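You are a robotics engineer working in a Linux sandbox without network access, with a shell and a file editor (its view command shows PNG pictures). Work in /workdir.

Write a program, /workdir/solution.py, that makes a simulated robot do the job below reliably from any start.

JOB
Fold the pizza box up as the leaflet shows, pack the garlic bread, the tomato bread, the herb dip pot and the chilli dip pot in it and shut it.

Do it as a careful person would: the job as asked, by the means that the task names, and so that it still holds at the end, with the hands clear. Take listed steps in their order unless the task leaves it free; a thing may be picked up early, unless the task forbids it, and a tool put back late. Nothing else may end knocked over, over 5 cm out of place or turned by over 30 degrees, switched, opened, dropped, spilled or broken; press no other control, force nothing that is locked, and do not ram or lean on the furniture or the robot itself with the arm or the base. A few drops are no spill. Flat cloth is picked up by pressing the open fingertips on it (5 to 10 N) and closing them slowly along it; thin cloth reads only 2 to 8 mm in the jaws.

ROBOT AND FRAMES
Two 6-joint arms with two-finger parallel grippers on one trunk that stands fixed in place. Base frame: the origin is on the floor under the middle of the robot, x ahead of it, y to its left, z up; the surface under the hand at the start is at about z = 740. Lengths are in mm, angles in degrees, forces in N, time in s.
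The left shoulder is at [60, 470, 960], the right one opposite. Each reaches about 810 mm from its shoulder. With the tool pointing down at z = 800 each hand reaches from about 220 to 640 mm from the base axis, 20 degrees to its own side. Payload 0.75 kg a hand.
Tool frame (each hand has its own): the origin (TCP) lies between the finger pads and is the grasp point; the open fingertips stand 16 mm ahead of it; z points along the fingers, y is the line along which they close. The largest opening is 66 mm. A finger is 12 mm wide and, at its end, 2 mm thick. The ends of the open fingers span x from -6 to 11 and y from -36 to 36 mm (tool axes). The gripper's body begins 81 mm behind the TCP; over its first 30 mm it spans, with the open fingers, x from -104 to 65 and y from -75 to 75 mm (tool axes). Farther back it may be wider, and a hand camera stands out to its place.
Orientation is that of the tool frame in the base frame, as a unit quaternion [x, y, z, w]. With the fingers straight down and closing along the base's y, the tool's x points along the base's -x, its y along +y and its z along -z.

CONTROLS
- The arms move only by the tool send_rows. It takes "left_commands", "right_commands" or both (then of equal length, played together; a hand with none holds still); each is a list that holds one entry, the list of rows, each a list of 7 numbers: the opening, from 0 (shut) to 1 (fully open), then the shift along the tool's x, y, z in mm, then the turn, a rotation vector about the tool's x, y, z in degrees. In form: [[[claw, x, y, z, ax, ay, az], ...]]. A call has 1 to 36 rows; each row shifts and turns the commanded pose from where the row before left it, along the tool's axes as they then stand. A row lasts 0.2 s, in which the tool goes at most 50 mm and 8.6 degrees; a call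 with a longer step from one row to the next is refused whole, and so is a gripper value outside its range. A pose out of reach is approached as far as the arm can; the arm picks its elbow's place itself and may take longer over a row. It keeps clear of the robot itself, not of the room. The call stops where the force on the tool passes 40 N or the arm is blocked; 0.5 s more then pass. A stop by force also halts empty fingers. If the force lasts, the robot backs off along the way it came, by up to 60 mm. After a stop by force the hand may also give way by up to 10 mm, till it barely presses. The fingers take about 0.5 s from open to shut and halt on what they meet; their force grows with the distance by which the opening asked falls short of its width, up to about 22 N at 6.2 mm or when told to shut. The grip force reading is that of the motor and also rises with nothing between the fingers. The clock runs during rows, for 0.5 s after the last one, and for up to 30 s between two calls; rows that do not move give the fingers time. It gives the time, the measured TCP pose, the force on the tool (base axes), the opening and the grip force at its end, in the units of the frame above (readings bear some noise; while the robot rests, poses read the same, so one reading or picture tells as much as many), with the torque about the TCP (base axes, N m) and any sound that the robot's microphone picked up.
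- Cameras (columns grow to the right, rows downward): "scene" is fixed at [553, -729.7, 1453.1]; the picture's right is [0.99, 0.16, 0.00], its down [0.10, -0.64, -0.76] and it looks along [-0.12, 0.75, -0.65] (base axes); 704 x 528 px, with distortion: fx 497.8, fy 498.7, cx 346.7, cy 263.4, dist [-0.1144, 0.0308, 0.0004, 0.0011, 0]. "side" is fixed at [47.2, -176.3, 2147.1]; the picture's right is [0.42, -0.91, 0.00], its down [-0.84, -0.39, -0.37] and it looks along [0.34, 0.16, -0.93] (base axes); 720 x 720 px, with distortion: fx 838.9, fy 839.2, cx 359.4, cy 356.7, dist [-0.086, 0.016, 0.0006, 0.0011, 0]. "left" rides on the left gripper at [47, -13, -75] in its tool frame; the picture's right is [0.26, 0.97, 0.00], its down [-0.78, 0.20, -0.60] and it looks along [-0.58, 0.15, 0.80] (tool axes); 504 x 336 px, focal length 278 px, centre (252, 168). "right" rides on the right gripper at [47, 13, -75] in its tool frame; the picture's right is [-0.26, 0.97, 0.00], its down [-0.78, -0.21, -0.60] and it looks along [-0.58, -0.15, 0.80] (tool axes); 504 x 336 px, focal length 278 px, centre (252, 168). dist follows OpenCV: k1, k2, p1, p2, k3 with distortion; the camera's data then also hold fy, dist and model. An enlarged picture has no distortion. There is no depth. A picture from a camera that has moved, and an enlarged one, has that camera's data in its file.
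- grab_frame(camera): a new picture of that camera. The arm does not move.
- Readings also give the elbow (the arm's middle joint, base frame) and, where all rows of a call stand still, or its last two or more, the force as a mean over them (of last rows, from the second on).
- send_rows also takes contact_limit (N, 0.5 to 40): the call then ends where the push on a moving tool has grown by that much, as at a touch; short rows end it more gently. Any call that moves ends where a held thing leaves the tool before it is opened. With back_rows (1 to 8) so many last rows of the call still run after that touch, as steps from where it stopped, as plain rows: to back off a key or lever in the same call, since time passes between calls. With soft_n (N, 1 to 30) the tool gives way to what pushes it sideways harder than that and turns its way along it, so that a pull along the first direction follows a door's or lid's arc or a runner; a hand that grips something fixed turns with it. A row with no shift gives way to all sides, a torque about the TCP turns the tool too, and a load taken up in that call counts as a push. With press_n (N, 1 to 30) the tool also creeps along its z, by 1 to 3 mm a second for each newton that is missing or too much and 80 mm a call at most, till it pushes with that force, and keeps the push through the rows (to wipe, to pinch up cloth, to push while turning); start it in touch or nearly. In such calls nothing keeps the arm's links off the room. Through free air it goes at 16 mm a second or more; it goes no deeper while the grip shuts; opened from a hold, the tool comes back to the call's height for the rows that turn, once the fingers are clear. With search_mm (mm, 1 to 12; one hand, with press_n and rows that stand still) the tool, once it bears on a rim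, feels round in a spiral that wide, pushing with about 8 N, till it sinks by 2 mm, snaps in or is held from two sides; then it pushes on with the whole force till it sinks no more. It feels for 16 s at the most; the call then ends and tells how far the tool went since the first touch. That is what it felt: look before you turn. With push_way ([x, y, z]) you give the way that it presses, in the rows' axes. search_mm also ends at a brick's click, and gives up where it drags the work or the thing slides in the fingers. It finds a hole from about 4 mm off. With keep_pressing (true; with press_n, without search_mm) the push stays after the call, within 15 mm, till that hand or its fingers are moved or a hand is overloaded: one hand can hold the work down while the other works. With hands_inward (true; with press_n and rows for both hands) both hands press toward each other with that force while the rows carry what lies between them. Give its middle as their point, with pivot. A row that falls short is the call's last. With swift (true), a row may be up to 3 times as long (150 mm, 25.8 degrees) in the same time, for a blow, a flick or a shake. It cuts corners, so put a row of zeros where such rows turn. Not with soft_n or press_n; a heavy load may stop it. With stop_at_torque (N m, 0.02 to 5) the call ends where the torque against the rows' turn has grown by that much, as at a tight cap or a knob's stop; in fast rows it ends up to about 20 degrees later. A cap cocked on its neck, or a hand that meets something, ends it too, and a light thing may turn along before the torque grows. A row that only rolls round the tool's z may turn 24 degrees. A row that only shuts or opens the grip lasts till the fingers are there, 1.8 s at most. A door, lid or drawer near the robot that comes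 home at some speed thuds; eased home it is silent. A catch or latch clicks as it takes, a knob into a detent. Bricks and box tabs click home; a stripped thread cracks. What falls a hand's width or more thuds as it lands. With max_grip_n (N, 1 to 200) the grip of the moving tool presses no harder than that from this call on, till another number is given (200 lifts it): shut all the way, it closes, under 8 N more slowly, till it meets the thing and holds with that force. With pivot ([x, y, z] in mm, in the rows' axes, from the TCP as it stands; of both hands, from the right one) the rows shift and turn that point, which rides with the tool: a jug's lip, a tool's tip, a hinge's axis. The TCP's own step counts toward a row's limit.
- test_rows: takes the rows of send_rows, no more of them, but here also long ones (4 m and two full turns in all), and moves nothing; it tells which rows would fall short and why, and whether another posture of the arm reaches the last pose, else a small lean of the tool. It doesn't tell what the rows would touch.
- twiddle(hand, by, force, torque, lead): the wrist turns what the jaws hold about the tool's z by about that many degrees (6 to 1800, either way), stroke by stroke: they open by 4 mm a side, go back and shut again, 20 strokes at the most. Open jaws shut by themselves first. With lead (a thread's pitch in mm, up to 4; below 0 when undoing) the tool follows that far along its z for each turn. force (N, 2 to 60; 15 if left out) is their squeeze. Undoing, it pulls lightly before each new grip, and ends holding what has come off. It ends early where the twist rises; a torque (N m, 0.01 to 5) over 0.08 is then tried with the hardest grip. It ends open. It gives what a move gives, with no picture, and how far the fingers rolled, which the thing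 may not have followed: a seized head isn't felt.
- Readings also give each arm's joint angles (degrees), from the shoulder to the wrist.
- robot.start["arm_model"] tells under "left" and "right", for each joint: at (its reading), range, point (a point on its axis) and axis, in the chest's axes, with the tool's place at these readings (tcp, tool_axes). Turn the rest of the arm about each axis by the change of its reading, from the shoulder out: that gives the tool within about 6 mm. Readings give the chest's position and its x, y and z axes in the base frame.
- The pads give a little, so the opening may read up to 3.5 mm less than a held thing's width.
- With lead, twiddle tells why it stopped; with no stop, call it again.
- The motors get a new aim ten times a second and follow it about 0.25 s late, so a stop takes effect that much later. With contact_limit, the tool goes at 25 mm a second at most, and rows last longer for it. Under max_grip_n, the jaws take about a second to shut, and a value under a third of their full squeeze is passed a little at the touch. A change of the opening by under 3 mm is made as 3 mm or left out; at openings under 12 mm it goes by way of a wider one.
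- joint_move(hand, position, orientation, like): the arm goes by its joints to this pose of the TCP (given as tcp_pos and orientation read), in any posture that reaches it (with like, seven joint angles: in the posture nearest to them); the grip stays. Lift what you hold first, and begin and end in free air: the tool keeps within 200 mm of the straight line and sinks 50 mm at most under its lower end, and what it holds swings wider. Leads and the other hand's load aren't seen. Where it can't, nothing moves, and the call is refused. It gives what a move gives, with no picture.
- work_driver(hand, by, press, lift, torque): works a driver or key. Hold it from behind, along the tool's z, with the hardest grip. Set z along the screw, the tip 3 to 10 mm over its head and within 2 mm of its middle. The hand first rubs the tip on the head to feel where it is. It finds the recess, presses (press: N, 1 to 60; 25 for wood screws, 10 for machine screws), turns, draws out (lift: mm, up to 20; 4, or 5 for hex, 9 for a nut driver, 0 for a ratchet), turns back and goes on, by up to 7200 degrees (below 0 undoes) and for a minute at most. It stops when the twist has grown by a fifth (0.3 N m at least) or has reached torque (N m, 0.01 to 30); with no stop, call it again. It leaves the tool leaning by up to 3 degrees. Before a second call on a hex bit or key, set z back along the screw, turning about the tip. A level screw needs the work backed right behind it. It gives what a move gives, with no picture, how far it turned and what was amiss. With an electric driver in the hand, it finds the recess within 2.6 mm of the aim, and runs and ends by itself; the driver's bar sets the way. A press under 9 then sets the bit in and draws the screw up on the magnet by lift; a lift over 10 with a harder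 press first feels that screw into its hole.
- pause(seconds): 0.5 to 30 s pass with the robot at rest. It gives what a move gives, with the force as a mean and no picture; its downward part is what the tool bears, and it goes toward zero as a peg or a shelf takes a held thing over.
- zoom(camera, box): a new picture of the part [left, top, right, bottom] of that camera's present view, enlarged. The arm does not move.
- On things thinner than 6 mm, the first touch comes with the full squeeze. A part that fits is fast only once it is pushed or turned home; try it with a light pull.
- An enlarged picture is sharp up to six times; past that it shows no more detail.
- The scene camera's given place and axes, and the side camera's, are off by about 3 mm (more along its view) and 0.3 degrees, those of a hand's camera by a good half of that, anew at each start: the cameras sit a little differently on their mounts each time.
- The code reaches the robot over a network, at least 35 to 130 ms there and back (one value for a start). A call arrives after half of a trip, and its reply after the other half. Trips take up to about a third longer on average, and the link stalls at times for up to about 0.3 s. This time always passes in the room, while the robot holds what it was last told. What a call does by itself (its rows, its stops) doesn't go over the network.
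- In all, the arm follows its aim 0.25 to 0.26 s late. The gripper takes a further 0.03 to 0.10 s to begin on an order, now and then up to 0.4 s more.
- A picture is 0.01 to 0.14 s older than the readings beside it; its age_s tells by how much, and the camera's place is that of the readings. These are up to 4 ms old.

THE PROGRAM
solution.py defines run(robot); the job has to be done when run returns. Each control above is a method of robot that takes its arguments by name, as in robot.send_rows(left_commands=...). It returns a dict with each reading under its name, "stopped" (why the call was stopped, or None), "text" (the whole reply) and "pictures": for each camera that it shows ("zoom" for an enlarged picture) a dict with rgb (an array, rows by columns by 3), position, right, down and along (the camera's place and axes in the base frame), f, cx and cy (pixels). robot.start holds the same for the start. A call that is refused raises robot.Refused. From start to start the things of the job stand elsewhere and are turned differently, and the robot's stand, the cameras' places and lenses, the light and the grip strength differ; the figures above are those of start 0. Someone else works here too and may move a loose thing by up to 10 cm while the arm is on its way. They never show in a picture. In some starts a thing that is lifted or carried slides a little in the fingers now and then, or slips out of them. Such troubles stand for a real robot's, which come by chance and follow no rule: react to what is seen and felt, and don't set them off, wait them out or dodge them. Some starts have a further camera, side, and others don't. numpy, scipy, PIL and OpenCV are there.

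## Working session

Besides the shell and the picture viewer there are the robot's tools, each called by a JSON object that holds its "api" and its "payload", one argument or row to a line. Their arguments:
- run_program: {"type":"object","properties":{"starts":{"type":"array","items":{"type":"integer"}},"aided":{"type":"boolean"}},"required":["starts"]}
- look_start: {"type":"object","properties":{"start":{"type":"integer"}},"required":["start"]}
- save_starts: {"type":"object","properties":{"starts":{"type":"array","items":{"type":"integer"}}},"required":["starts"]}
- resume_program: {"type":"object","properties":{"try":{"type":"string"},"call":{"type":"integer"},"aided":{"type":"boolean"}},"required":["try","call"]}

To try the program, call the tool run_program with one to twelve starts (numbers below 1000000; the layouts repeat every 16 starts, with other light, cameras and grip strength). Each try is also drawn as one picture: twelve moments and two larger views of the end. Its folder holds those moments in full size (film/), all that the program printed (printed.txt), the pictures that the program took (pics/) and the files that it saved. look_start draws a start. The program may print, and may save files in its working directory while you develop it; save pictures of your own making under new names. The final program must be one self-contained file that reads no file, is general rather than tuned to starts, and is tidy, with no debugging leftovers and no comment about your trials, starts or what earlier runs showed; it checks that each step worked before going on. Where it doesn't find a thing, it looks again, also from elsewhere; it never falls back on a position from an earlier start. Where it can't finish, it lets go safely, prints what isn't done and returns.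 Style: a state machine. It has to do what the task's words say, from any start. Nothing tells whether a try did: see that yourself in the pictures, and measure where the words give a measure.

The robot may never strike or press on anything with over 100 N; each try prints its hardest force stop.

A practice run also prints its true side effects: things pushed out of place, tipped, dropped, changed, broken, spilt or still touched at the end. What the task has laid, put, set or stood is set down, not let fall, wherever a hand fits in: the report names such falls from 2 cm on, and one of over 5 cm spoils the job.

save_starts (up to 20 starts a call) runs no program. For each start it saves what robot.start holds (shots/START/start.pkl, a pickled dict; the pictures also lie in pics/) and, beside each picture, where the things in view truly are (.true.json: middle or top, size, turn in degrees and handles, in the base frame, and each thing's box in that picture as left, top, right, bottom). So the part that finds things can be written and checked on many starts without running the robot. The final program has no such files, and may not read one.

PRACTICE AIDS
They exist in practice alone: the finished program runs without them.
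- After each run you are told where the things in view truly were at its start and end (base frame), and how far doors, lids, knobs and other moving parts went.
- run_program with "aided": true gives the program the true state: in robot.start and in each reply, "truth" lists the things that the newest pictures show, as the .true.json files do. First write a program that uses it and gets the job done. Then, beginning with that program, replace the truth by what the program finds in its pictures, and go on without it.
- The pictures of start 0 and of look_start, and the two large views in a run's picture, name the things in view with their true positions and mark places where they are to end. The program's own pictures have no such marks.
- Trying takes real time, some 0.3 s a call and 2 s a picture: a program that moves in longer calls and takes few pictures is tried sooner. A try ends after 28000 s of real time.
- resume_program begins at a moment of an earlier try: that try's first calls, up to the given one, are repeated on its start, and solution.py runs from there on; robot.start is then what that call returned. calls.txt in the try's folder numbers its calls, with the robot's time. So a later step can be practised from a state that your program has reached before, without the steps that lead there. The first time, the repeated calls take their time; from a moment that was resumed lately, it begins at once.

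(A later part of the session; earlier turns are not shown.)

{"api": "run_program", "payload": {
  "starts": [211,212,213,214,215,216,217,218,219,220,221,222]
}}

```text
start 211: the program ran to its end; ended at 1010 s after 441 calls; force stops 0; side effects: none; picture: runs/131_start211/film.png
truly, at the start (base frame, mm): pizza box middle [485.0, 182.0, 741.0], turned -176.0 degrees; garlic bread middle [350.0, 481.0, 750.0], turned -114.0 degrees; pizza box inside top [486.0, 181.0, 743.0], turned -176.0 degrees; tomato bread middle [637.0, 473.0, 750.0], turned -93.0 degrees; herb dip pot middle [395.0, -296.0, 751.0], turned -83.0 degrees; chilli dip pot middle [642.0, -185.0, 751.0], turned -112.0 degrees; pizza box right front ear middle [362.0, 296.0, 741.0], turned to -0.0 degrees (shut 90.0, open 0.0); pizza box right lid wing middle [396.0, -64.0, 741.0], turned to 0.0 degrees (shut 90.0, open 0.0); pizza box inner wall middle [473.0, 357.0, 741.0], turned to 0.0 degrees (shut 90.0, open 0.0); pizza box wall top middle [475.0, 330.0, 741.0], turned to -0.0 degrees (shut 90.0, open 0.0); pizza box front wall middle [477.0, 303.0, 741.0], turned to -0.0 degrees (shut 90.0, open 0.0); pizza box right side middle [370.0, 174.0, 741.0], turned to 0.0 degrees (shut 90.0, open 0.0); pizza box right back ear middle [378.0, 54.0, 741.0], turned to 0.0 degrees (shut 90.0, open 0.0); pizza box lid middle [502.0, -54.0, 741.0], turned to 0.0 degrees (shut 90.0, open 0.0); pizza box lid flap middle [509.0, -164.0, 741.0], turned to 0.0 degrees (shut 90.0, open 0.0); pizza box back wall middle [494.0, 62.0, 741.0], turned to -0.0 degrees (shut 90.0, open 0.0)
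truly, at the end (base frame, mm): pizza box middle [394.0, 110.0, 741.0], turned 180.0 degrees; garlic bread middle [350.0, 481.0, 750.0], turned -114.0 degrees; pizza box inside top [394.0, 108.0, 743.0], turned 180.0 degrees; tomato bread middle [637.0, 473.0, 750.0], turned -93.0 degrees; herb dip pot middle [395.0, -296.0, 751.0], turned -83.0 degrees; chilli dip pot middle [642.0, -185.0, 751.0], turned -112.0 degrees; pump barrel middle [405.0, -492.0, 794.0], turned -90.0 degrees; pump plunger middle [405.0, -438.0, 811.0], turned -90.0 degrees; pump barrel middle [405.0, -382.0, 794.0], turned -90.0 degrees; pump plunger middle [405.0, -548.0, 811.0], turned -90.0 degrees; pizza box inner wall middle [394.0, 247.0, 807.0], turned to 6.3 degrees (shut 90.0, open 0.0); pizza box wall top middle [394.0, 238.0, 782.0], turned to 15.8 degrees (shut 90.0, open 0.0); pizza box right front ear middle [326.0, 203.0, 771.0], turned to 90.8 degrees (shut 90.0, open 0.0); pizza box front wall middle [394.0, 222.0, 760.0], turned to 50.3 degrees (shut 90.0, open 0.0); pizza box lid flap middle [394.0, -238.0, 742.0], turned to 0.3 degrees (shut 90.0, open 0.0); sauce jar middle [570.0, -545.0, 780.0], turned -93.0 degrees
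truly, parts that move: pizza box right front ear turns from 90 (shut) to 0 (open) degrees: -0 at the start, -0.5 to 153.6 on the way, 90.8 at the end; pizza box right lid wing turns from 90 (shut) to 0 (open) degrees: 0 at the start, 0 to 0.3 on the way, 0.2 at the end; pizza box inner wall turns from 90 (shut) to 0 (open) degrees: 0 at the start, -3.5 to 15.3 on the way, 6.3 at the end; pizza box wall top turns from 90 (shut) to 0 (open) degrees: -0 at the start, -0.1 to 34.5 on the way, 15.8 at the end; pizza box front wall turns from 90 (shut) to 0 (open) degrees: -0 at the start, -0.1 to 90.5 on the way, 50.3 at the end; pizza box right side turns from 90 (shut) to 0 (open) degrees: 0 at the start, 0 to 132.9 on the way, 78.3 at the end; pizza box right back ear turns from 90 (shut) to 0 (open) degrees: 0 at the start, -45.1 to 153.8 on the way, 90.1 at the end; pizza box lid turns from 90 (shut) to 0 (open) degrees: 0 at the start, -0.7 to 1.6 on the way, -0.4 at the end
Not done: locking the inner wall, raising back wall and lid, folding wings and flap, lifting the lid off the table, packing, bringing the lid over, shutting the lid, the last check

start 212: the program ran to its end; ended at 1717 s after 790 calls; force stops 1, the hardest at 40 N; side effects: none; picture: runs/131_start212/film.png
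truly, at the start (base frame, mm): pizza box middle [422.0, 91.0, 741.0], turned 175.0 degrees; garlic bread middle [334.0, 348.0, 750.0], turned -77.0 degrees; pizza box inside top [422.0, 89.0, 743.0], turned 175.0 degrees; tomato bread middle [469.0, 378.0, 750.0], turned -99.0 degrees; herb dip pot middle [525.0, -312.0, 751.0], turned -84.0 degrees; chilli dip pot middle [648.0, -255.0, 751.0], turned -120.0 degrees; pizza box right front ear middle [317.0, 223.0, 741.0], turned to -0.0 degrees (shut 90.0, open 0.0); pizza box front wall middle [432.0, 211.0, 741.0], turned to -0.0 degrees (shut 90.0, open 0.0); pizza box wall top middle [435.0, 238.0, 741.0], turned to -0.0 degrees (shut 90.0, open 0.0); pizza box right lid wing middle [296.0, -139.0, 741.0], turned to 0.0 degrees (shut 90.0, open 0.0); pizza box inner wall middle [437.0, 265.0, 741.0], turned to 0.0 degrees (shut 90.0, open 0.0); pizza box right side middle [307.0, 101.0, 741.0], turned to 0.0 degrees (shut 90.0, open 0.0); pizza box lid middle [402.0, -145.0, 741.0], turned to 0.0 degrees (shut 90.0, open 0.0); pizza box right back ear middle [297.0, -19.0, 741.0], turned to 0.0 degrees (shut 90.0, open 0.0); pizza box back wall middle [412.0, -30.0, 741.0], turned to -0.0 degrees (shut 90.0, open 0.0); pizza box lid flap middle [392.0, -255.0, 741.0], turned to 0.0 degrees (shut 90.0, open 0.0)
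truly, at the end (base frame, mm): pizza box middle [378.0, 198.0, 741.0], turned -179.0 degrees; garlic bread middle [413.0, 222.0, 753.0], turned -177.0 degrees; pizza box inside top [378.0, 197.0, 743.0], turned -179.0 degrees; herb dip pot middle [414.0, 142.0, 754.0], turned 126.0 degrees; chilli dip pot middle [344.0, 142.0, 754.0], turned -58.0 degrees; pump barrel middle [405.0, -492.0, 794.0], turned -90.0 degrees; pump plunger middle [405.0, -438.0, 811.0], turned -90.0 degrees; pump barrel middle [405.0, -382.0, 794.0], turned -90.0 degrees; pump plunger middle [405.0, -548.0, 811.0], turned -90.0 degrees; pizza box wall top middle [376.0, 292.0, 790.0], turned to 85.1 degrees (shut 90.0, open 0.0); pizza box right front ear middle [314.0, 290.0, 766.0], turned to 89.6 degrees (shut 90.0, open 0.0); pizza box front wall middle [376.0, 295.0, 766.0], turned to 89.4 degrees (shut 90.0, open 0.0); pizza box inner wall middle [376.0, 288.0, 766.0], turned to 94.0 degrees (shut 90.0, open 0.0); pizza box lid flap middle [377.0, 283.0, 765.0], turned to 85.9 degrees (shut 90.0, open 0.0); pizza box left front ear middle [439.0, 293.0, 766.0], turned to 89.6 degrees (shut 90.0, open 0.0); pizza box lid middle [379.0, 191.0, 787.0], turned to 93.8 degrees (shut 90.0, open 0.0)
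truly, parts that move: pizza box right front ear turns from 90 (shut) to 0 (open) degrees: -0 at the start, -34.3 to 151.1 on the way, 89.6 at the end; pizza box front wall turns from 90 (shut) to 0 (open) degrees: -0 at the start, -0.2 to 90.5 on the way, 89.4 at the end; pizza box wall top turns from 90 (shut) to 0 (open) degrees: -0 at the start, -0.1 to 97.4 on the way, 85.1 at the end; pizza box right lid wing turns from 90 (shut) to 0 (open) degrees: 0 at the start, 0 to 167 on the way, 89 at the end; pizza box inner wall turns from 90 (shut) to 0 (open) degrees: 0 at the start, -1.2 to 104.7 on the way, 94 at the end; pizza box right side turns from 90 (shut) to 0 (open) degrees: 0 at the start, 0 to 148.2 on the way, 89.5 at the end; pizza box lid turns from 90 (shut) to 0 (open) degrees: 0 at the start, -8.4 to 93.8 on the way, 93.8 at the end; pizza box right back ear turns from 90 (shut) to 0 (open) degrees: 0 at the start, -34.2 to 154.1 on the way, 90.6 at the end
While raising the front wall: stopped in row 1 (right hand): the force on the tool passed its limit at 40 N (the readings are from after the stop); the commanded pose is now the measured one
The box is folded, packed and shut.

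start 213: the program ran to its end; ended at 1670 s after 748 calls; force stops 0; side effects: none; picture: runs/131_start213/film.png
truly, at the start (base frame, mm): pizza box middle [481.0, 116.0, 741.0], turned -179.0 degrees; garlic bread middle [457.0, 434.0, 750.0], turned -86.0 degrees; pizza box inside top [481.0, 114.0, 743.0], turned -179.0 degrees; tomato bread middle [592.0, 399.0, 750.0], turned -94.0 degrees; herb dip pot middle [540.0, -309.0, 751.0], turned -72.0 degrees; chilli dip pot middle [693.0, -250.0, 751.0], turned -72.0 degrees; pizza box inner wall middle [478.0, 291.0, 741.0], turned to 0.0 degrees (shut 90.0, open 0.0); pizza box wall top middle [478.0, 264.0, 741.0], turned to -0.0 degrees (shut 90.0, open 0.0); pizza box front wall middle [479.0, 237.0, 741.0], turned to -0.0 degrees (shut 90.0, open 0.0); pizza box right lid wing middle [380.0, -126.0, 741.0], turned to 0.0 degrees (shut 90.0, open 0.0); pizza box right front ear middle [363.0, 236.0, 741.0], turned to -0.0 degrees (shut 90.0, open 0.0); pizza box right back ear middle [368.0, -7.0, 741.0], turned to 0.0 degrees (shut 90.0, open 0.0); pizza box left front ear middle [594.0, 240.0, 741.0], turned to -0.0 degrees (shut 90.0, open 0.0); pizza box lid middle [486.0, -120.0, 741.0], turned to 0.0 degrees (shut 90.0, open 0.0); pizza box back wall middle [483.0, -5.0, 741.0], turned to -0.0 degrees (shut 90.0, open 0.0); pizza box lid flap middle [488.0, -231.0, 741.0], turned to 0.0 degrees (shut 90.0, open 0.0)
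truly, at the end (base frame, mm): pizza box middle [413.0, 194.0, 741.0], turned 180.0 degrees; garlic bread middle [449.0, 220.0, 753.0], turned 179.0 degrees; pizza box inside top [413.0, 192.0, 743.0], turned 180.0 degrees; tomato bread middle [379.0, 224.0, 753.0], turned -179.0 degrees; herb dip pot middle [447.0, 137.0, 754.0], turned -163.0 degrees; chilli dip pot middle [379.0, 146.0, 754.0], turned -13.0 degrees; pump barrel middle [455.0, -382.0, 794.0], turned -90.0 degrees; pump plunger middle [455.0, -438.0, 811.0], turned -90.0 degrees; pump barrel middle [455.0, -492.0, 794.0], turned -90.0 degrees; pump plunger middle [455.0, -548.0, 811.0], turned -90.0 degrees; pizza box wall top middle [414.0, 288.0, 790.0], turned to 85.3 degrees (shut 90.0, open 0.0); pizza box right front ear middle [351.0, 288.0, 766.0], turned to 89.6 degrees (shut 90.0, open 0.0); pizza box front wall middle [414.0, 291.0, 766.0], turned to 89.4 degrees (shut 90.0, open 0.0); pizza box inner wall middle [414.0, 284.0, 766.0], turned to 93.8 degrees (shut 90.0, open 0.0); pizza box lid flap middle [414.0, 279.0, 766.0], turned to 85.9 degrees (shut 90.0, open 0.0); pizza box left front ear middle [476.0, 287.0, 766.0], turned to 89.6 degrees (shut 90.0, open 0.0)
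truly, parts that move: pizza box inner wall turns from 90 (shut) to 0 (open) degrees: 0 at the start, -3.9 to 105.1 on the way, 93.8 at the end; pizza box wall top turns from 90 (shut) to 0 (open) degrees: -0 at the start, -0.1 to 97.3 on the way, 85.3 at the end; pizza box front wall turns from 90 (shut) to 0 (open) degrees: -0 at the start, -0.2 to 90.5 on the way, 89.4 at the end; pizza box right lid wing turns from 90 (shut) to 0 (open) degrees: 0 at the start, 0 to 167.5 on the way, 93.7 at the end; pizza box right front ear turns from 90 (shut) to 0 (open) degrees: -0 at the start, -51 to 150.7 on the way, 89.6 at the end; pizza box right back ear turns from 90 (shut) to 0 (open) degrees: 0 at the start, -47.5 to 148.2 on the way, 89.4 at the end; pizza box left front ear turns from 90 (shut) to 0 (open) degrees: -0 at the start, -20.7 to 151.9 on the way, 89.6 at the end; pizza box lid turns from 90 (shut) to 0 (open) degrees: 0 at the start, -13.3 to 93.8 on the way, 93.8 at the end
While bringing the lid over: the box does not look as expected
The box is folded, packed and shut.

start 214: the program ran to its end; ended at 1785 s after 790 calls; force stops 0; side effects: none; picture: runs/131_start214/film.png
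truly, at the start (base frame, mm): pizza box middle [474.0, 84.0, 741.0], turned 155.0 degrees; garlic bread middle [414.0, 384.0, 750.0], turned -88.0 degrees; pizza box inside top [474.0, 83.0, 743.0], turned 155.0 degrees; tomato bread middle [621.0, 368.0, 750.0], turned -78.0 degrees; herb dip pot middle [651.0, -157.0, 751.0], turned -111.0 degrees; chilli dip pot middle [659.0, -254.0, 751.0], turned -135.0 degrees; pizza box right front ear middle [420.0, 244.0, 741.0], turned to -0.0 degrees (shut 90.0, open 0.0); pizza box right side middle [369.0, 133.0, 741.0], turned to 0.0 degrees (shut 90.0, open 0.0); pizza box right lid wing middle [278.0, -89.0, 741.0], turned to 0.0 degrees (shut 90.0, open 0.0); pizza box lid middle [375.0, -130.0, 741.0], turned to 0.0 degrees (shut 90.0, open 0.0); pizza box back wall middle [424.0, -25.0, 741.0], turned to -0.0 degrees (shut 90.0, open 0.0); pizza box right back ear middle [319.0, 24.0, 741.0], turned to 0.0 degrees (shut 90.0, open 0.0); pizza box front wall middle [525.0, 194.0, 741.0], turned to -0.0 degrees (shut 90.0, open 0.0); pizza box wall top middle [536.0, 219.0, 741.0], turned to -0.0 degrees (shut 90.0, open 0.0); pizza box inner wall middle [547.0, 244.0, 741.0], turned to 0.0 degrees (shut 90.0, open 0.0); pizza box left lid wing middle [470.0, -177.0, 741.0], turned to 0.0 degrees (shut 90.0, open 0.0)
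truly, at the end (base frame, mm): pizza box middle [414.0, 200.0, 741.0], turned -180.0 degrees; garlic bread middle [449.0, 228.0, 753.0], turned 0.0 degrees; tomato bread middle [378.0, 225.0, 753.0], turned 1.0 degrees; herb dip pot middle [447.0, 145.0, 754.0], turned -51.0 degrees; chilli dip pot middle [377.0, 150.0, 754.0], turned -76.0 degrees; pump barrel middle [455.0, -492.0, 794.0], turned -90.0 degrees; pump plunger middle [455.0, -438.0, 811.0], turned -90.0 degrees; pump barrel middle [455.0, -382.0, 794.0], turned -90.0 degrees; pizza box wall top middle [413.0, 294.0, 790.0], turned to 86.5 degrees (shut 90.0, open 0.0); pump plunger middle [455.0, -548.0, 811.0], turned -90.0 degrees; pizza box front wall middle [413.0, 297.0, 766.0], turned to 89.4 degrees (shut 90.0, open 0.0); pizza box inner wall middle [413.0, 290.0, 766.0], turned to 92.6 degrees (shut 90.0, open 0.0); pizza box lid flap middle [413.0, 286.0, 764.0], turned to 85.8 degrees (shut 90.0, open 0.0); pizza box left front ear middle [476.0, 294.0, 766.0], turned to 89.6 degrees (shut 90.0, open 0.0); pizza box right side middle [322.0, 200.0, 766.0], turned to 89.5 degrees (shut 90.0, open 0.0); pizza box right lid wing middle [328.0, 196.0, 768.0], turned to 94.0 degrees (shut 90.0, open 0.0)
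truly, parts that move: pizza box right front ear turns from 90 (shut) to 0 (open) degrees: -0 at the start, -39.1 to 152.3 on the way, 89.6 at the end; pizza box right side turns from 90 (shut) to 0 (open) degrees: 0 at the start, 0 to 149.4 on the way, 89.5 at the end; pizza box right lid wing turns from 90 (shut) to 0 (open) degrees: 0 at the start, 0 to 163.5 on the way, 94 at the end; pizza box lid turns from 90 (shut) to 0 (open) degrees: 0 at the start, -9.4 to 94 on the way, 94 at the end; pizza box back wall turns from 90 (shut) to 0 (open) degrees: -0 at the start, -1.4 to 90.6 on the way, 87.8 at the end; pizza box right back ear turns from 90 (shut) to 0 (open) degrees: 0 at the start, -39.1 to 149 on the way, 89.7 at the end; pizza box front wall turns from 90 (shut) to 0 (open) degrees: -0 at the start, -0.1 to 90.5 on the way, 89.4 at the end; pizza box wall top turns from 90 (shut) to 0 (open) degrees: -0 at the start, -0.1 to 97.4 on the way, 86.5 at the end
While locking the inner wall: the box does not look as expected
The box is folded, packed and shut.

start 215: the program ran to its end; ended at 1624 s after 715 calls; force stops 0; side effects: none; picture: runs/131_start215/film.png
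truly, at the start (base frame, mm): pizza box middle [488.0, 145.0, 741.0], turned 171.0 degrees; garlic bread middle [342.0, 406.0, 750.0], turned -54.0 degrees; pizza box inside top [488.0, 144.0, 743.0], turned 171.0 degrees; tomato bread middle [632.0, 476.0, 750.0], turned -93.0 degrees; herb dip pot middle [453.0, -300.0, 751.0], turned -60.0 degrees; chilli dip pot middle [591.0, -276.0, 751.0], turned -118.0 degrees; pizza box right side middle [374.0, 164.0, 741.0], turned to 0.0 degrees (shut 90.0, open 0.0); pizza box right front ear middle [394.0, 285.0, 741.0], turned to -0.0 degrees (shut 90.0, open 0.0); pizza box front wall middle [508.0, 265.0, 741.0], turned to -0.0 degrees (shut 90.0, open 0.0); pizza box right lid wing middle [345.0, -74.0, 741.0], turned to 0.0 degrees (shut 90.0, open 0.0); pizza box wall top middle [512.0, 292.0, 741.0], turned to -0.0 degrees (shut 90.0, open 0.0); pizza box right back ear middle [355.0, 45.0, 741.0], turned to 0.0 degrees (shut 90.0, open 0.0); pizza box inner wall middle [517.0, 318.0, 741.0], turned to 0.0 degrees (shut 90.0, open 0.0); pizza box lid middle [450.0, -88.0, 741.0], turned to 0.0 degrees (shut 90.0, open 0.0); pizza box lid flap middle [433.0, -197.0, 741.0], turned to 0.0 degrees (shut 90.0, open 0.0); pizza box back wall middle [469.0, 26.0, 741.0], turned to -0.0 degrees (shut 90.0, open 0.0)
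truly, at the end (base frame, mm): pizza box middle [422.0, 127.0, 741.0], turned -179.0 degrees; garlic bread middle [456.0, 156.0, 753.0], turned 2.0 degrees; pizza box inside top [422.0, 125.0, 743.0], turned -179.0 degrees; tomato bread middle [389.0, 159.0, 753.0], turned 2.0 degrees; herb dip pot middle [458.0, 75.0, 754.0], turned -119.0 degrees; chilli dip pot middle [387.0, 77.0, 754.0], turned -26.0 degrees; pump barrel middle [355.0, -492.0, 794.0], turned -90.0 degrees; pump plunger middle [355.0, -438.0, 811.0], turned -90.0 degrees; pump barrel middle [355.0, -382.0, 794.0], turned -90.0 degrees; pump plunger middle [355.0, -548.0, 811.0], turned -90.0 degrees; pizza box wall top middle [421.0, 221.0, 790.0], turned to 84.0 degrees (shut 90.0, open 0.0); pizza box right front ear middle [358.0, 219.0, 766.0], turned to 89.6 degrees (shut 90.0, open 0.0); sauce jar middle [520.0, -545.0, 780.0], turned -93.0 degrees; pump lid middle [511.0, -416.0, 768.0], turned -86.0 degrees; pizza box front wall middle [421.0, 224.0, 766.0], turned to 89.4 degrees (shut 90.0, open 0.0); pizza box inner wall middle [421.0, 217.0, 767.0], turned to 95.1 degrees (shut 90.0, open 0.0)
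truly, parts that move: pizza box right side turns from 90 (shut) to 0 (open) degrees: 0 at the start, 0 to 150.5 on the way, 89.4 at the end; pizza box right front ear turns from 90 (shut) to 0 (open) degrees: -0 at the start, -43.7 to 152 on the way, 89.6 at the end; pizza box front wall turns from 90 (shut) to 0 (open) degrees: -0 at the start, -0.1 to 90.5 on the way, 89.4 at the end; pizza box right lid wing turns from 90 (shut) to 0 (open) degrees: 0 at the start, 0 to 169.5 on the way, 87.8 at the end; pizza box wall top turns from 90 (shut) to 0 (open) degrees: -0 at the start, -0.1 to 97.4 on the way, 84 at the end; pizza box right back ear turns from 90 (shut) to 0 (open) degrees: 0 at the start, -43.7 to 152.3 on the way, 89.5 at the end; pizza box inner wall turns from 90 (shut) to 0 (open) degrees: 0 at the start, -3.7 to 107.4 on the way, 95.1 at the end; pizza box lid turns from 90 (shut) to 0 (open) degrees: 0 at the start, -16.2 to 92.8 on the way, 92.8 at the end
While locking the inner wall: the box does not look as expected
The box is folded, packed and shut.

start 216: the program ran to its end; ended at 1697 s after 759 calls; force stops 1, the hardest at 40 N; side effects: none; picture: runs/131_start216/film.png
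truly, at the start (base frame, mm): pizza box middle [446.0, 170.0, 741.0], turned -176.0 degrees; garlic bread middle [613.0, 402.0, 750.0], turned -90.0 degrees; pizza box inside top [446.0, 169.0, 743.0], turned -176.0 degrees; tomato bread middle [649.0, 506.0, 750.0], turned -90.0 degrees; herb dip pot middle [519.0, -301.0, 751.0], turned -71.0 degrees; chilli dip pot middle [684.0, -240.0, 751.0], turned -134.0 degrees; pizza box right front ear middle [321.0, 284.0, 741.0], turned to -0.0 degrees (shut 90.0, open 0.0); pizza box right side middle [330.0, 162.0, 741.0], turned to 0.0 degrees (shut 90.0, open 0.0); pizza box front wall middle [437.0, 291.0, 741.0], turned to -0.0 degrees (shut 90.0, open 0.0); pizza box right back ear middle [340.0, 42.0, 741.0], turned to 0.0 degrees (shut 90.0, open 0.0); pizza box right lid wing middle [358.0, -76.0, 741.0], turned to 0.0 degrees (shut 90.0, open 0.0); pizza box wall top middle [434.0, 318.0, 741.0], turned to -0.0 degrees (shut 90.0, open 0.0); pizza box inner wall middle [432.0, 345.0, 741.0], turned to 0.0 degrees (shut 90.0, open 0.0); pizza box lid middle [464.0, -65.0, 741.0], turned to 0.0 degrees (shut 90.0, open 0.0); pizza box back wall middle [455.0, 50.0, 741.0], turned to -0.0 degrees (shut 90.0, open 0.0); pizza box left front ear middle [552.0, 301.0, 741.0], turned to -0.0 degrees (shut 90.0, open 0.0)
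truly, at the end (base frame, mm): pizza box middle [417.0, 218.0, 741.0], turned 180.0 degrees; garlic bread middle [449.0, 247.0, 753.0], turned 1.0 degrees; tomato bread middle [380.0, 243.0, 753.0], turned 1.0 degrees; herb dip pot middle [452.0, 166.0, 754.0], turned -70.0 degrees; chilli dip pot middle [380.0, 167.0, 754.0], turned -79.0 degrees; pump barrel middle [455.0, -492.0, 794.0], turned -90.0 degrees; pump barrel middle [455.0, -382.0, 794.0], turned -90.0 degrees; pump plunger middle [455.0, -438.0, 811.0], turned -90.0 degrees; pizza box wall top middle [418.0, 311.0, 790.0], turned to 85.9 degrees (shut 90.0, open 0.0); pizza box right front ear middle [355.0, 312.0, 766.0], turned to 89.6 degrees (shut 90.0, open 0.0); pump plunger middle [455.0, -548.0, 811.0], turned -90.0 degrees; pizza box front wall middle [418.0, 315.0, 766.0], turned to 89.4 degrees (shut 90.0, open 0.0); pizza box inner wall middle [418.0, 307.0, 766.0], turned to 93.2 degrees (shut 90.0, open 0.0); pizza box lid flap middle [418.0, 303.0, 767.0], turned to 86.2 degrees (shut 90.0, open 0.0); pizza box left front ear middle [480.0, 311.0, 766.0], turned to 89.6 degrees (shut 90.0, open 0.0); pizza box right side middle [325.0, 218.0, 766.0], turned to 89.5 degrees (shut 90.0, open 0.0)
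truly, parts that move: pizza box right front ear turns from 90 (shut) to 0 (open) degrees: -0 at the start, -50.1 to 150.4 on the way, 89.6 at the end; pizza box right side turns from 90 (shut) to 0 (open) degrees: 0 at the start, 0 to 152.1 on the way, 89.5 at the end; pizza box front wall turns from 90 (shut) to 0 (open) degrees: -0 at the start, -0.2 to 90.5 on the way, 89.4 at the end; pizza box right back ear turns from 90 (shut) to 0 (open) degrees: 0 at the start, -46.8 to 150.6 on the way, 89.4 at the end; pizza box right lid wing turns from 90 (shut) to 0 (open) degrees: 0 at the start, 0 to 167.4 on the way, 87.8 at the end; pizza box wall top turns from 90 (shut) to 0 (open) degrees: -0 at the start, -0.1 to 97.5 on the way, 85.9 at the end; pizza box inner wall turns from 90 (shut) to 0 (open) degrees: 0 at the start, -0.1 to 105.9 on the way, 93.2 at the end; pizza box lid turns from 90 (shut) to 0 (open) degrees: 0 at the start, -14.8 to 93.5 on the way, 93.5 at the end
While locking the inner wall: stopped in row 2 (right hand): the force on the tool passed its limit at 40 N (the readings are from after the stop); the commanded pose is now the measured one
The box is folded, packed and shut.

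start 217: the program ran to its end; ended at 1743 s after 776 calls; force stops 0; side effects: none; picture: runs/131_start217/film.png
truly, at the start (base frame, mm): pizza box middle [387.0, 186.0, 741.0], turned 175.0 degrees; garlic bread middle [364.0, 472.0, 750.0], turned -104.0 degrees; pizza box inside top [387.0, 184.0, 743.0], turned 175.0 degrees; tomato bread middle [571.0, 475.0, 750.0], turned -109.0 degrees; herb dip pot middle [329.0, -294.0, 751.0], turned -54.0 degrees; chilli dip pot middle [624.0, -279.0, 751.0], turned -91.0 degrees; pizza box front wall middle [398.0, 306.0, 741.0], turned to -0.0 degrees (shut 90.0, open 0.0); pizza box wall top middle [401.0, 333.0, 741.0], turned to -0.0 degrees (shut 90.0, open 0.0); pizza box right lid wing middle [260.0, -43.0, 741.0], turned to 0.0 degrees (shut 90.0, open 0.0); pizza box inner wall middle [403.0, 360.0, 741.0], turned to 0.0 degrees (shut 90.0, open 0.0); pizza box lid middle [365.0, -49.0, 741.0], turned to 0.0 degrees (shut 90.0, open 0.0); pizza box right back ear middle [261.0, 77.0, 741.0], turned to 0.0 degrees (shut 90.0, open 0.0); pizza box left front ear middle [513.0, 297.0, 741.0], turned to -0.0 degrees (shut 90.0, open 0.0); pizza box right front ear middle [283.0, 318.0, 741.0], turned to -0.0 degrees (shut 90.0, open 0.0); pizza box back wall middle [376.0, 66.0, 741.0], turned to -0.0 degrees (shut 90.0, open 0.0); pizza box lid flap middle [355.0, -160.0, 741.0], turned to 0.0 degrees (shut 90.0, open 0.0)
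truly, at the end (base frame, mm): pizza box middle [428.0, 171.0, 741.0], turned -178.0 degrees; garlic bread middle [462.0, 198.0, 753.0], turned -177.0 degrees; pizza box inside top [428.0, 170.0, 743.0], turned -178.0 degrees; tomato bread middle [390.0, 197.0, 753.0], turned -179.0 degrees; herb dip pot middle [465.0, 121.0, 754.0], turned 37.0 degrees; chilli dip pot middle [393.0, 117.0, 754.0], turned 1.0 degrees; pump barrel middle [355.0, -492.0, 794.0], turned -90.0 degrees; pump barrel middle [355.0, -382.0, 794.0], turned -90.0 degrees; pump plunger middle [355.0, -438.0, 811.0], turned -90.0 degrees; pump plunger middle [355.0, -548.0, 811.0], turned -90.0 degrees; pizza box wall top middle [425.0, 265.0, 790.0], turned to 85.7 degrees (shut 90.0, open 0.0); pizza box right front ear middle [363.0, 263.0, 766.0], turned to 89.6 degrees (shut 90.0, open 0.0); pizza box front wall middle [425.0, 268.0, 766.0], turned to 89.4 degrees (shut 90.0, open 0.0); pizza box inner wall middle [425.0, 261.0, 766.0], turned to 93.4 degrees (shut 90.0, open 0.0); pizza box lid flap middle [426.0, 257.0, 763.0], turned to 86.6 degrees (shut 90.0, open 0.0); sauce jar middle [520.0, -545.0, 780.0], turned -93.0 degrees
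truly, parts that move: pizza box front wall turns from 90 (shut) to 0 (open) degrees: -0 at the start, -0.2 to 90.5 on the way, 89.4 at the end; pizza box wall top turns from 90 (shut) to 0 (open) degrees: -0 at the start, -0.1 to 97.4 on the way, 85.7 at the end; pizza box right lid wing turns from 90 (shut) to 0 (open) degrees: 0 at the start, 0 to 170.7 on the way, 94.4 at the end; pizza box inner wall turns from 90 (shut) to 0 (open) degrees: 0 at the start, -2.7 to 107.4 on the way, 93.4 at the end; pizza box lid turns from 90 (shut) to 0 (open) degrees: 0 at the start, -11 to 93.4 on the way, 93.4 at the end; pizza box right back ear turns from 90 (shut) to 0 (open) degrees: 0 at the start, -43.1 to 153.5 on the way, 89.5 at the end; pizza box left front ear turns from 90 (shut) to 0 (open) degrees: -0 at the start, -25.9 to 154.6 on the way, 89.6 at the end; pizza box right front ear turns from 90 (shut) to 0 (open) degrees: -0 at the start, -43.1 to 153.2 on the way, 89.6 at the end
The box is folded, packed and shut.

start 218: the program ran to its end; ended at 1603 s after 736 calls; force stops 1, the hardest at 45 N; side effects: none; picture: runs/131_start218/film.png
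truly, at the start (base frame, mm): pizza box middle [397.0, 153.0, 741.0], turned -175.0 degrees; garlic bread middle [433.0, 509.0, 750.0], turned -121.0 degrees; pizza box inside top [397.0, 152.0, 743.0], turned -175.0 degrees; tomato bread middle [650.0, 405.0, 750.0], turned -75.0 degrees; herb dip pot middle [345.0, -288.0, 751.0], turned -86.0 degrees; chilli dip pot middle [631.0, -300.0, 751.0], turned -127.0 degrees; pizza box front wall middle [386.0, 274.0, 741.0], turned to -0.0 degrees (shut 90.0, open 0.0); pizza box wall top middle [384.0, 301.0, 741.0], turned to -0.0 degrees (shut 90.0, open 0.0); pizza box inner wall middle [381.0, 328.0, 741.0], turned to 0.0 degrees (shut 90.0, open 0.0); pizza box right front ear middle [271.0, 265.0, 741.0], turned to -0.0 degrees (shut 90.0, open 0.0); pizza box right side middle [282.0, 143.0, 741.0], turned to 0.0 degrees (shut 90.0, open 0.0); pizza box left front ear middle [501.0, 286.0, 741.0], turned to -0.0 degrees (shut 90.0, open 0.0); pizza box left side middle [512.0, 164.0, 741.0], turned to 0.0 degrees (shut 90.0, open 0.0); pizza box back wall middle [408.0, 33.0, 741.0], turned to -0.0 degrees (shut 90.0, open 0.0); pizza box right lid wing middle [313.0, -95.0, 741.0], turned to 0.0 degrees (shut 90.0, open 0.0); pizza box right back ear middle [293.0, 23.0, 741.0], turned to 0.0 degrees (shut 90.0, open 0.0)
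truly, at the end (base frame, mm): pizza box middle [430.0, 122.0, 741.0], turned -179.0 degrees; garlic bread middle [460.0, 151.0, 753.0], turned 3.0 degrees; pizza box inside top [430.0, 121.0, 743.0], turned -179.0 degrees; tomato bread middle [395.0, 153.0, 753.0], turned 2.0 degrees; herb dip pot middle [468.0, 71.0, 754.0], turned -55.0 degrees; chilli dip pot middle [396.0, 67.0, 754.0], turned -97.0 degrees; pump barrel middle [355.0, -492.0, 794.0], turned -90.0 degrees; pump plunger middle [355.0, -438.0, 811.0], turned -90.0 degrees; pump barrel middle [355.0, -382.0, 794.0], turned -90.0 degrees; pump plunger middle [355.0, -548.0, 811.0], turned -90.0 degrees; pizza box wall top middle [428.0, 216.0, 790.0], turned to 83.2 degrees (shut 90.0, open 0.0); sauce jar middle [520.0, -545.0, 780.0], turned -93.0 degrees; pizza box right front ear middle [365.0, 214.0, 766.0], turned to 89.6 degrees (shut 90.0, open 0.0); pump lid middle [511.0, -416.0, 768.0], turned -86.0 degrees; pizza box front wall middle [428.0, 219.0, 766.0], turned to 89.4 degrees (shut 90.0, open 0.0); pizza box inner wall middle [428.0, 212.0, 767.0], turned to 95.8 degrees (shut 90.0, open 0.0)
truly, parts that move: pizza box front wall turns from 90 (shut) to 0 (open) degrees: -0 at the start, -0.2 to 90.5 on the way, 89.4 at the end; pizza box wall top turns from 90 (shut) to 0 (open) degrees: -0 at the start, -0.1 to 97.1 on the way, 83.2 at the end; pizza box inner wall turns from 90 (shut) to 0 (open) degrees: 0 at the start, -3.3 to 105.9 on the way, 95.8 at the end; pizza box right front ear turns from 90 (shut) to 0 (open) degrees: -0 at the start, -44.1 to 152.5 on the way, 89.6 at the end; pizza box right side turns from 90 (shut) to 0 (open) degrees: 0 at the start, 0 to 150.6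 on the way, 89.4 at the end; pizza box left front ear turns from 90 (shut) to 0 (open) degrees: -0 at the start, -28.2 to 153.3 on the way, 89.6 at the end; pizza box left side turns from 90 (shut) to 0 (open) degrees: 0 at the start, 0 to 146.9 on the way, 89.4 at the end; pizza box back wall turns from 90 (shut) to 0 (open) degrees: -0 at the start, -0.9 to 90.6 on the way, 87.5 at the end
While locking the inner wall: the box does not look as expected
The box is folded, packed and shut.

start 219: the program ran to its end; ended at 1750 s after 771 calls; force stops 0; side effects: none; picture: runs/131_start219/film.png
truly, at the start (base frame, mm): pizza box middle [455.0, 139.0, 741.0], turned 177.0 degrees; garlic bread middle [490.0, 423.0, 750.0], turned -106.0 degrees; pizza box inside top [455.0, 138.0, 743.0], turned 177.0 degrees; tomato bread middle [626.0, 489.0, 750.0], turned -109.0 degrees; herb dip pot middle [522.0, -303.0, 751.0], turned -86.0 degrees; chilli dip pot middle [690.0, -156.0, 751.0], turned -111.0 degrees; pizza box right back ear middle [333.0, 26.0, 741.0], turned to 0.0 degrees (shut 90.0, open 0.0); pizza box right lid wing middle [336.0, -94.0, 741.0], turned to 0.0 degrees (shut 90.0, open 0.0); pizza box inner wall middle [464.0, 314.0, 741.0], turned to 0.0 degrees (shut 90.0, open 0.0); pizza box wall top middle [463.0, 287.0, 741.0], turned to -0.0 degrees (shut 90.0, open 0.0); pizza box right front ear middle [346.0, 268.0, 741.0], turned to -0.0 degrees (shut 90.0, open 0.0); pizza box front wall middle [461.0, 260.0, 741.0], turned to -0.0 degrees (shut 90.0, open 0.0); pizza box back wall middle [448.0, 19.0, 741.0], turned to -0.0 degrees (shut 90.0, open 0.0); pizza box lid middle [442.0, -97.0, 741.0],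 turned to 0.0 degrees (shut 90.0, open 0.0); pizza box right side middle [339.0, 146.0, 741.0], turned to 0.0 degrees (shut 90.0, open 0.0); pizza box left front ear middle [577.0, 255.0, 741.0], turned to -0.0 degrees (shut 90.0, open 0.0)
truly, at the end (base frame, mm): pizza box middle [424.0, 209.0, 741.0], turned -180.0 degrees; garlic bread middle [457.0, 235.0, 753.0], turned -178.0 degrees; pizza box inside top [424.0, 207.0, 743.0], turned -180.0 degrees; tomato bread middle [388.0, 231.0, 753.0], turned -179.0 degrees; herb dip pot middle [460.0, 152.0, 754.0], turned -87.0 degrees; chilli dip pot middle [391.0, 152.0, 754.0], turned -51.0 degrees; pump barrel middle [455.0, -492.0, 794.0], turned -90.0 degrees; pump plunger middle [455.0, -438.0, 811.0], turned -90.0 degrees; pump barrel middle [455.0, -382.0, 794.0], turned -90.0 degrees; pump plunger middle [455.0, -548.0, 811.0], turned -90.0 degrees; pizza box wall top middle [423.0, 302.0, 790.0], turned to 84.5 degrees (shut 90.0, open 0.0); pizza box right front ear middle [361.0, 302.0, 766.0], turned to 89.6 degrees (shut 90.0, open 0.0); pizza box front wall middle [423.0, 306.0, 766.0], turned to 89.4 degrees (shut 90.0, open 0.0); pizza box inner wall middle [423.0, 298.0, 767.0], turned to 94.6 degrees (shut 90.0, open 0.0); pizza box lid flap middle [423.0, 294.0, 763.0], turned to 86.2 degrees (shut 90.0, open 0.0); pizza box left front ear middle [486.0, 303.0, 766.0], turned to 89.6 degrees (shut 90.0, open 0.0)
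truly, parts that move: pizza box right back ear turns from 90 (shut) to 0 (open) degrees: 0 at the start, -44.9 to 151.8 on the way, 89.5 at the end; pizza box right lid wing turns from 90 (shut) to 0 (open) degrees: 0 at the start, 0 to 162.3 on the way, 88.5 at the end; pizza box inner wall turns from 90 (shut) to 0 (open) degrees: 0 at the start, -3.9 to 105.8 on the way, 94.6 at the end; pizza box wall top turns from 90 (shut) to 0 (open) degrees: -0 at the start, -0.1 to 97.3 on the way, 84.5 at the end; pizza box right front ear turns from 90 (shut) to 0 (open) degrees: -0 at the start, -44.9 to 152 on the way, 89.6 at the end; pizza box front wall turns from 90 (shut) to 0 (open) degrees: -0 at the start, -0.2 to 90.5 on the way, 89.4 at the end; pizza box back wall turns from 90 (shut) to 0 (open) degrees: -0 at the start, -0.8 to 90.6 on the way, 88.3 at the end; pizza box lid turns from 90 (shut) to 0 (open) degrees: 0 at the start, -11.8 to 93.7 on the way, 93.7 at the end
The box is folded, packed and shut.

start 220: the program ran to its end; ended at 1594 s after 740 calls; force stops 0; side effects: none; picture: runs/131_start220/film.png
truly, at the start (base frame, mm): pizza box middle [445.0, 136.0, 741.0], turned -179.0 degrees; garlic bread middle [468.0, 416.0, 750.0], turned -82.0 degrees; pizza box inside top [445.0, 135.0, 743.0], turned -179.0 degrees; tomato bread middle [679.0, 422.0, 750.0], turned -118.0 degrees; herb dip pot middle [532.0, -312.0, 751.0], turned -111.0 degrees; chilli dip pot middle [697.0, -290.0, 751.0], turned -123.0 degrees; pizza box right front ear middle [327.0, 256.0, 741.0], turned to -0.0 degrees (shut 90.0, open 0.0); pizza box front wall middle [442.0, 257.0, 741.0], turned to -0.0 degrees (shut 90.0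, open 0.0); pizza box right side middle [329.0, 134.0, 741.0], turned to 0.0 degrees (shut 90.0, open 0.0); pizza box wall top middle [441.0, 285.0, 741.0], turned to -0.0 degrees (shut 90.0, open 0.0); pizza box inner wall middle [441.0, 312.0, 741.0], turned to 0.0 degrees (shut 90.0, open 0.0); pizza box right back ear middle [332.0, 14.0, 741.0], turned to 0.0 degrees (shut 90.0, open 0.0); pizza box right lid wing middle [345.0, -105.0, 741.0], turned to 0.0 degrees (shut 90.0, open 0.0); pizza box left front ear middle [558.0, 262.0, 741.0], turned to -0.0 degrees (shut 90.0, open 0.0); pizza box left side middle [561.0, 139.0, 741.0], turned to 0.0 degrees (shut 90.0, open 0.0); pizza box back wall middle [448.0, 16.0, 741.0], turned to -0.0 degrees (shut 90.0, open 0.0)
truly, at the end (base frame, mm): pizza box middle [422.0, 208.0, 741.0], turned -179.0 degrees; garlic bread middle [454.0, 233.0, 753.0], turned -177.0 degrees; tomato bread middle [384.0, 233.0, 753.0], turned -177.0 degrees; herb dip pot middle [457.0, 161.0, 754.0], turned 160.0 degrees; chilli dip pot middle [390.0, 154.0, 754.0], turned -64.0 degrees; pump barrel middle [455.0, -492.0, 794.0], turned -90.0 degrees; pump plunger middle [455.0, -438.0, 811.0], turned -90.0 degrees; pump barrel middle [455.0, -382.0, 794.0], turned -90.0 degrees; pump plunger middle [455.0, -548.0, 811.0], turned -90.0 degrees; pizza box wall top middle [420.0, 302.0, 790.0], turned to 84.6 degrees (shut 90.0, open 0.0); pizza box right front ear middle [358.0, 300.0, 766.0], turned to 89.6 degrees (shut 90.0, open 0.0); pizza box front wall middle [420.0, 305.0, 766.0], turned to 89.4 degrees (shut 90.0, open 0.0); pizza box inner wall middle [420.0, 298.0, 767.0], turned to 94.5 degrees (shut 90.0, open 0.0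); pizza box lid flap middle [420.0, 294.0, 763.0], turned to 86.2 degrees (shut 90.0, open 0.0); pizza box left front ear middle [482.0, 303.0, 766.0], turned to 89.6 degrees (shut 90.0, open 0.0); pizza box right side middle [330.0, 206.0, 766.0], turned to 89.5 degrees (shut 90.0, open 0.0)
truly, parts that move: pizza box right front ear turns from 90 (shut) to 0 (open) degrees: -0 at the start, -42.2 to 153.9 on the way, 89.6 at the end; pizza box front wall turns from 90 (shut) to 0 (open) degrees: -0 at the start, -0.1 to 90.5 on the way, 89.4 at the end; pizza box right side turns from 90 (shut) to 0 (open) degrees: 0 at the start, 0 to 150.2 on the way, 89.5 at the end; pizza box wall top turns from 90 (shut) to 0 (open) degrees: -0 at the start, -0.1 to 97.3 on the way, 84.6 at the end; pizza box inner wall turns from 90 (shut) to 0 (open) degrees: 0 at the start, -2.3 to 106.7 on the way, 94.5 at the end; pizza box right back ear turns from 90 (shut) to 0 (open) degrees: 0 at the start, -42.2 to 154.7 on the way, 89.5 at the end; pizza box right lid wing turns from 90 (shut) to 0 (open) degrees: 0 at the start, 0 to 166.7 on the way, 87.9 at the end; pizza box left front ear turns from 90 (shut) to 0 (open) degrees: -0 at the start, -26.9 to 150.4 on the way, 89.6 at the end
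The box is folded, packed and shut.

start 221: the program ran to its end; ended at 1815 s after 853 calls; force stops 0; side effects: none; picture: runs/131_start221/film.png
truly, at the start (base frame, mm): pizza box middle [445.0, 60.0, 741.0], turned 147.0 degrees; garlic bread middle [399.0, 368.0, 750.0], turned -75.0 degrees; pizza box inside top [444.0, 59.0, 743.0], turned 147.0 degrees; tomato bread middle [520.0, 385.0, 750.0], turned -117.0 degrees; herb dip pot middle [445.0, -292.0, 751.0], turned -77.0 degrees; chilli dip pot middle [638.0, -287.0, 751.0], turned -108.0 degrees; pizza box lid middle [316.0, -138.0, 741.0], turned to 0.0 degrees (shut 90.0, open 0.0); pizza box back wall middle [379.0, -41.0, 741.0], turned to -0.0 degrees (shut 90.0, open 0.0); pizza box left lid wing middle [403.0, -198.0, 741.0], turned to 0.0 degrees (shut 90.0, open 0.0); pizza box right lid wing middle [226.0, -83.0, 741.0], turned to 0.0 degrees (shut 90.0, open 0.0); pizza box lid flap middle [255.0, -231.0, 741.0], turned to 0.0 degrees (shut 90.0, open 0.0); pizza box right side middle [348.0, 123.0, 741.0], turned to 0.0 degrees (shut 90.0, open 0.0); pizza box right back ear middle [283.0, 22.0, 741.0], turned to 0.0 degrees (shut 90.0, open 0.0); pizza box left back ear middle [476.0, -104.0, 741.0], turned to 0.0 degrees (shut 90.0, open 0.0); pump barrel middle [355.0, -382.0, 794.0], turned -90.0 degrees; pizza box right front ear middle [415.0, 226.0, 741.0], turned to -0.0 degrees (shut 90.0, open 0.0)
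truly, at the end (base frame, mm): pizza box middle [427.0, 156.0, 741.0], turned 180.0 degrees; garlic bread middle [459.0, 184.0, 753.0], turned 0.0 degrees; pizza box inside top [427.0, 155.0, 743.0], turned 180.0 degrees; tomato bread middle [390.0, 181.0, 753.0], turned -179.0 degrees; herb dip pot middle [461.0, 102.0, 754.0], turned -168.0 degrees; chilli dip pot middle [389.0, 103.0, 754.0], turned -18.0 degrees; pump barrel middle [355.0, -382.0, 794.0], turned -90.0 degrees; pump barrel middle [355.0, -492.0, 794.0], turned -90.0 degrees; pump plunger middle [355.0, -438.0, 811.0], turned -90.0 degrees; pump plunger middle [355.0, -548.0, 811.0], turned -90.0 degrees; pizza box wall top middle [427.0, 250.0, 790.0], turned to 84.5 degrees (shut 90.0, open 0.0); pizza box right front ear middle [364.0, 250.0, 766.0], turned to 89.6 degrees (shut 90.0, open 0.0); pizza box front wall middle [427.0, 253.0, 766.0], turned to 89.4 degrees (shut 90.0, open 0.0); sauce jar middle [520.0, -545.0, 780.0], turned -93.0 degrees; pizza box inner wall middle [427.0, 246.0, 767.0], turned to 94.6 degrees (shut 90.0, open 0.0); pump lid middle [511.0, -416.0, 768.0], turned -86.0 degrees
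truly, parts that move: pizza box lid turns from 90 (shut) to 0 (open) degrees: 0 at the start, -7.6 to 93.9 on the way, 93.9 at the end; pizza box back wall turns from 90 (shut) to 0 (open) degrees: -0 at the start, -1.7 to 90.6 on the way, 87.5 at the end; pizza box left lid wing turns from 90 (shut) to 0 (open) degrees: 0 at the start, 0 to 172 on the way, 102 at the end; pizza box right lid wing turns from 90 (shut) to 0 (open) degrees: 0 at the start, 0 to 170.4 on the way, 93.6 at the end; pizza box lid flap turns from 90 (shut) to 0 (open) degrees: 0 at the start, -25.4 to 125.6 on the way, 85.8 at the end; pizza box right side turns from 90 (shut) to 0 (open) degrees: 0 at the start, 0 to 152.1 on the way, 89.5 at the end; pizza box right back ear turns from 90 (shut) to 0 (open) degrees: 0 at the start, -49.4 to 152.4 on the way, 89.8 at the end; pizza box left back ear turns from 90 (shut) to 0 (open) degrees: 0 at the start, -24.7 to 151.6 on the way, 89.4 at the end
While locking the inner wall: the box does not look as expected
The box is folded, packed and shut.

start 222: the program ran to its end; ended at 1674 s after 759 calls; force stops 0; side effects: none; picture: runs/131_start222/film.png
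truly, at the start (base frame, mm): pizza box middle [455.0, 100.0, 741.0], turned 163.0 degrees; garlic bread middle [469.0, 411.0, 750.0], turned -103.0 degrees; pizza box inside top [454.0, 99.0, 743.0], turned 163.0 degrees; tomato bread middle [616.0, 493.0, 750.0], turned -100.0 degrees; herb dip pot middle [501.0, -279.0, 751.0], turned -78.0 degrees; chilli dip pot middle [679.0, -256.0, 751.0], turned -104.0 degrees; pizza box lid middle [386.0, -126.0, 741.0], turned to 0.0 degrees (shut 90.0, open 0.0); pizza box right lid wing middle [283.0, -98.0, 741.0], turned to 0.0 degrees (shut 90.0, open 0.0); pizza box back wall middle [419.0, -15.0, 741.0], turned to -0.0 degrees (shut 90.0, open 0.0); pizza box right back ear middle [309.0, 19.0, 741.0], turned to 0.0 degrees (shut 90.0, open 0.0); pizza box lid flap middle [353.0, -232.0, 741.0], turned to 0.0 degrees (shut 90.0, open 0.0); pizza box left lid wing middle [486.0, -160.0, 741.0], turned to 0.0 degrees (shut 90.0, open 0.0); pizza box left back ear middle [530.0, -49.0, 741.0], turned to 0.0 degrees (shut 90.0, open 0.0); pizza box right side middle [344.0, 134.0, 741.0], turned to 0.0 degrees (shut 90.0, open 0.0); pizza box inner wall middle [506.0, 268.0, 741.0], turned to 0.0 degrees (shut 90.0, open 0.0); pizza box right front ear middle [380.0, 251.0, 741.0], turned to -0.0 degrees (shut 90.0, open 0.0)
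truly, at the end (base frame, mm): pizza box middle [379.0, 218.0, 741.0], turned -179.0 degrees; garlic bread middle [413.0, 249.0, 753.0], turned -4.0 degrees; pizza box inside top [379.0, 216.0, 743.0], turned -179.0 degrees; tomato bread middle [342.0, 251.0, 753.0], turned -1.0 degrees; herb dip pot middle [412.0, 161.0, 754.0], turned -49.0 degrees; chilli dip pot middle [345.0, 162.0, 754.0], turned -32.0 degrees; pump barrel middle [405.0, -492.0, 794.0], turned -90.0 degrees; pump barrel middle [405.0, -382.0, 794.0], turned -90.0 degrees; pump plunger middle [405.0, -438.0, 811.0], turned -90.0 degrees; pump plunger middle [405.0, -548.0, 811.0], turned -90.0 degrees; pizza box wall top middle [378.0, 311.0, 790.0], turned to 85.4 degrees (shut 90.0, open 0.0); pizza box right front ear middle [315.0, 311.0, 766.0], turned to 89.6 degrees (shut 90.0, open 0.0); pizza box front wall middle [378.0, 315.0, 766.0], turned to 89.4 degrees (shut 90.0, open 0.0); pizza box inner wall middle [378.0, 308.0, 766.0], turned to 93.7 degrees (shut 90.0, open 0.0); pizza box lid flap middle [378.0, 303.0, 763.0], turned to 86.1 degrees (shut 90.0, open 0.0); pizza box left front ear middle [440.0, 312.0, 766.0], turned to 89.6 degrees (shut 90.0, open 0.0)
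truly, parts that move: pizza box lid turns from 90 (shut) to 0 (open) degrees: 0 at the start, -12.8 to 93.8 on the way, 93.8 at the end; pizza box right lid wing turns from 90 (shut) to 0 (open) degrees: 0 at the start, 0 to 169.3 on the way, 88.8 at the end; pizza box back wall turns from 90 (shut) to 0 (open) degrees: -0 at the start, -0.4 to 90.6 on the way, 88.3 at the end; pizza box right back ear turns from 90 (shut) to 0 (open) degrees: 0 at the start, -43.4 to 152.2 on the way, 89.5 at the end; pizza box lid flap turns from 90 (shut) to 0 (open) degrees: 0 at the start, -23.6 to 125.5 on the way, 86.1 at the end; pizza box left lid wing turns from 90 (shut) to 0 (open) degrees: 0 at the start, 0 to 172 on the way, 102 at the end; pizza box left back ear turns from 90 (shut) to 0 (open) degrees: 0 at the start, -27.3 to 147.3 on the way, 89.6 at the end; pizza box right side turns from 90 (shut) to 0 (open) degrees: 0 at the start, 0 to 150.5 on the way, 89.5 at the end
While locking the inner wall: the box does not look as expected
The box is folded, packed and shut.
```

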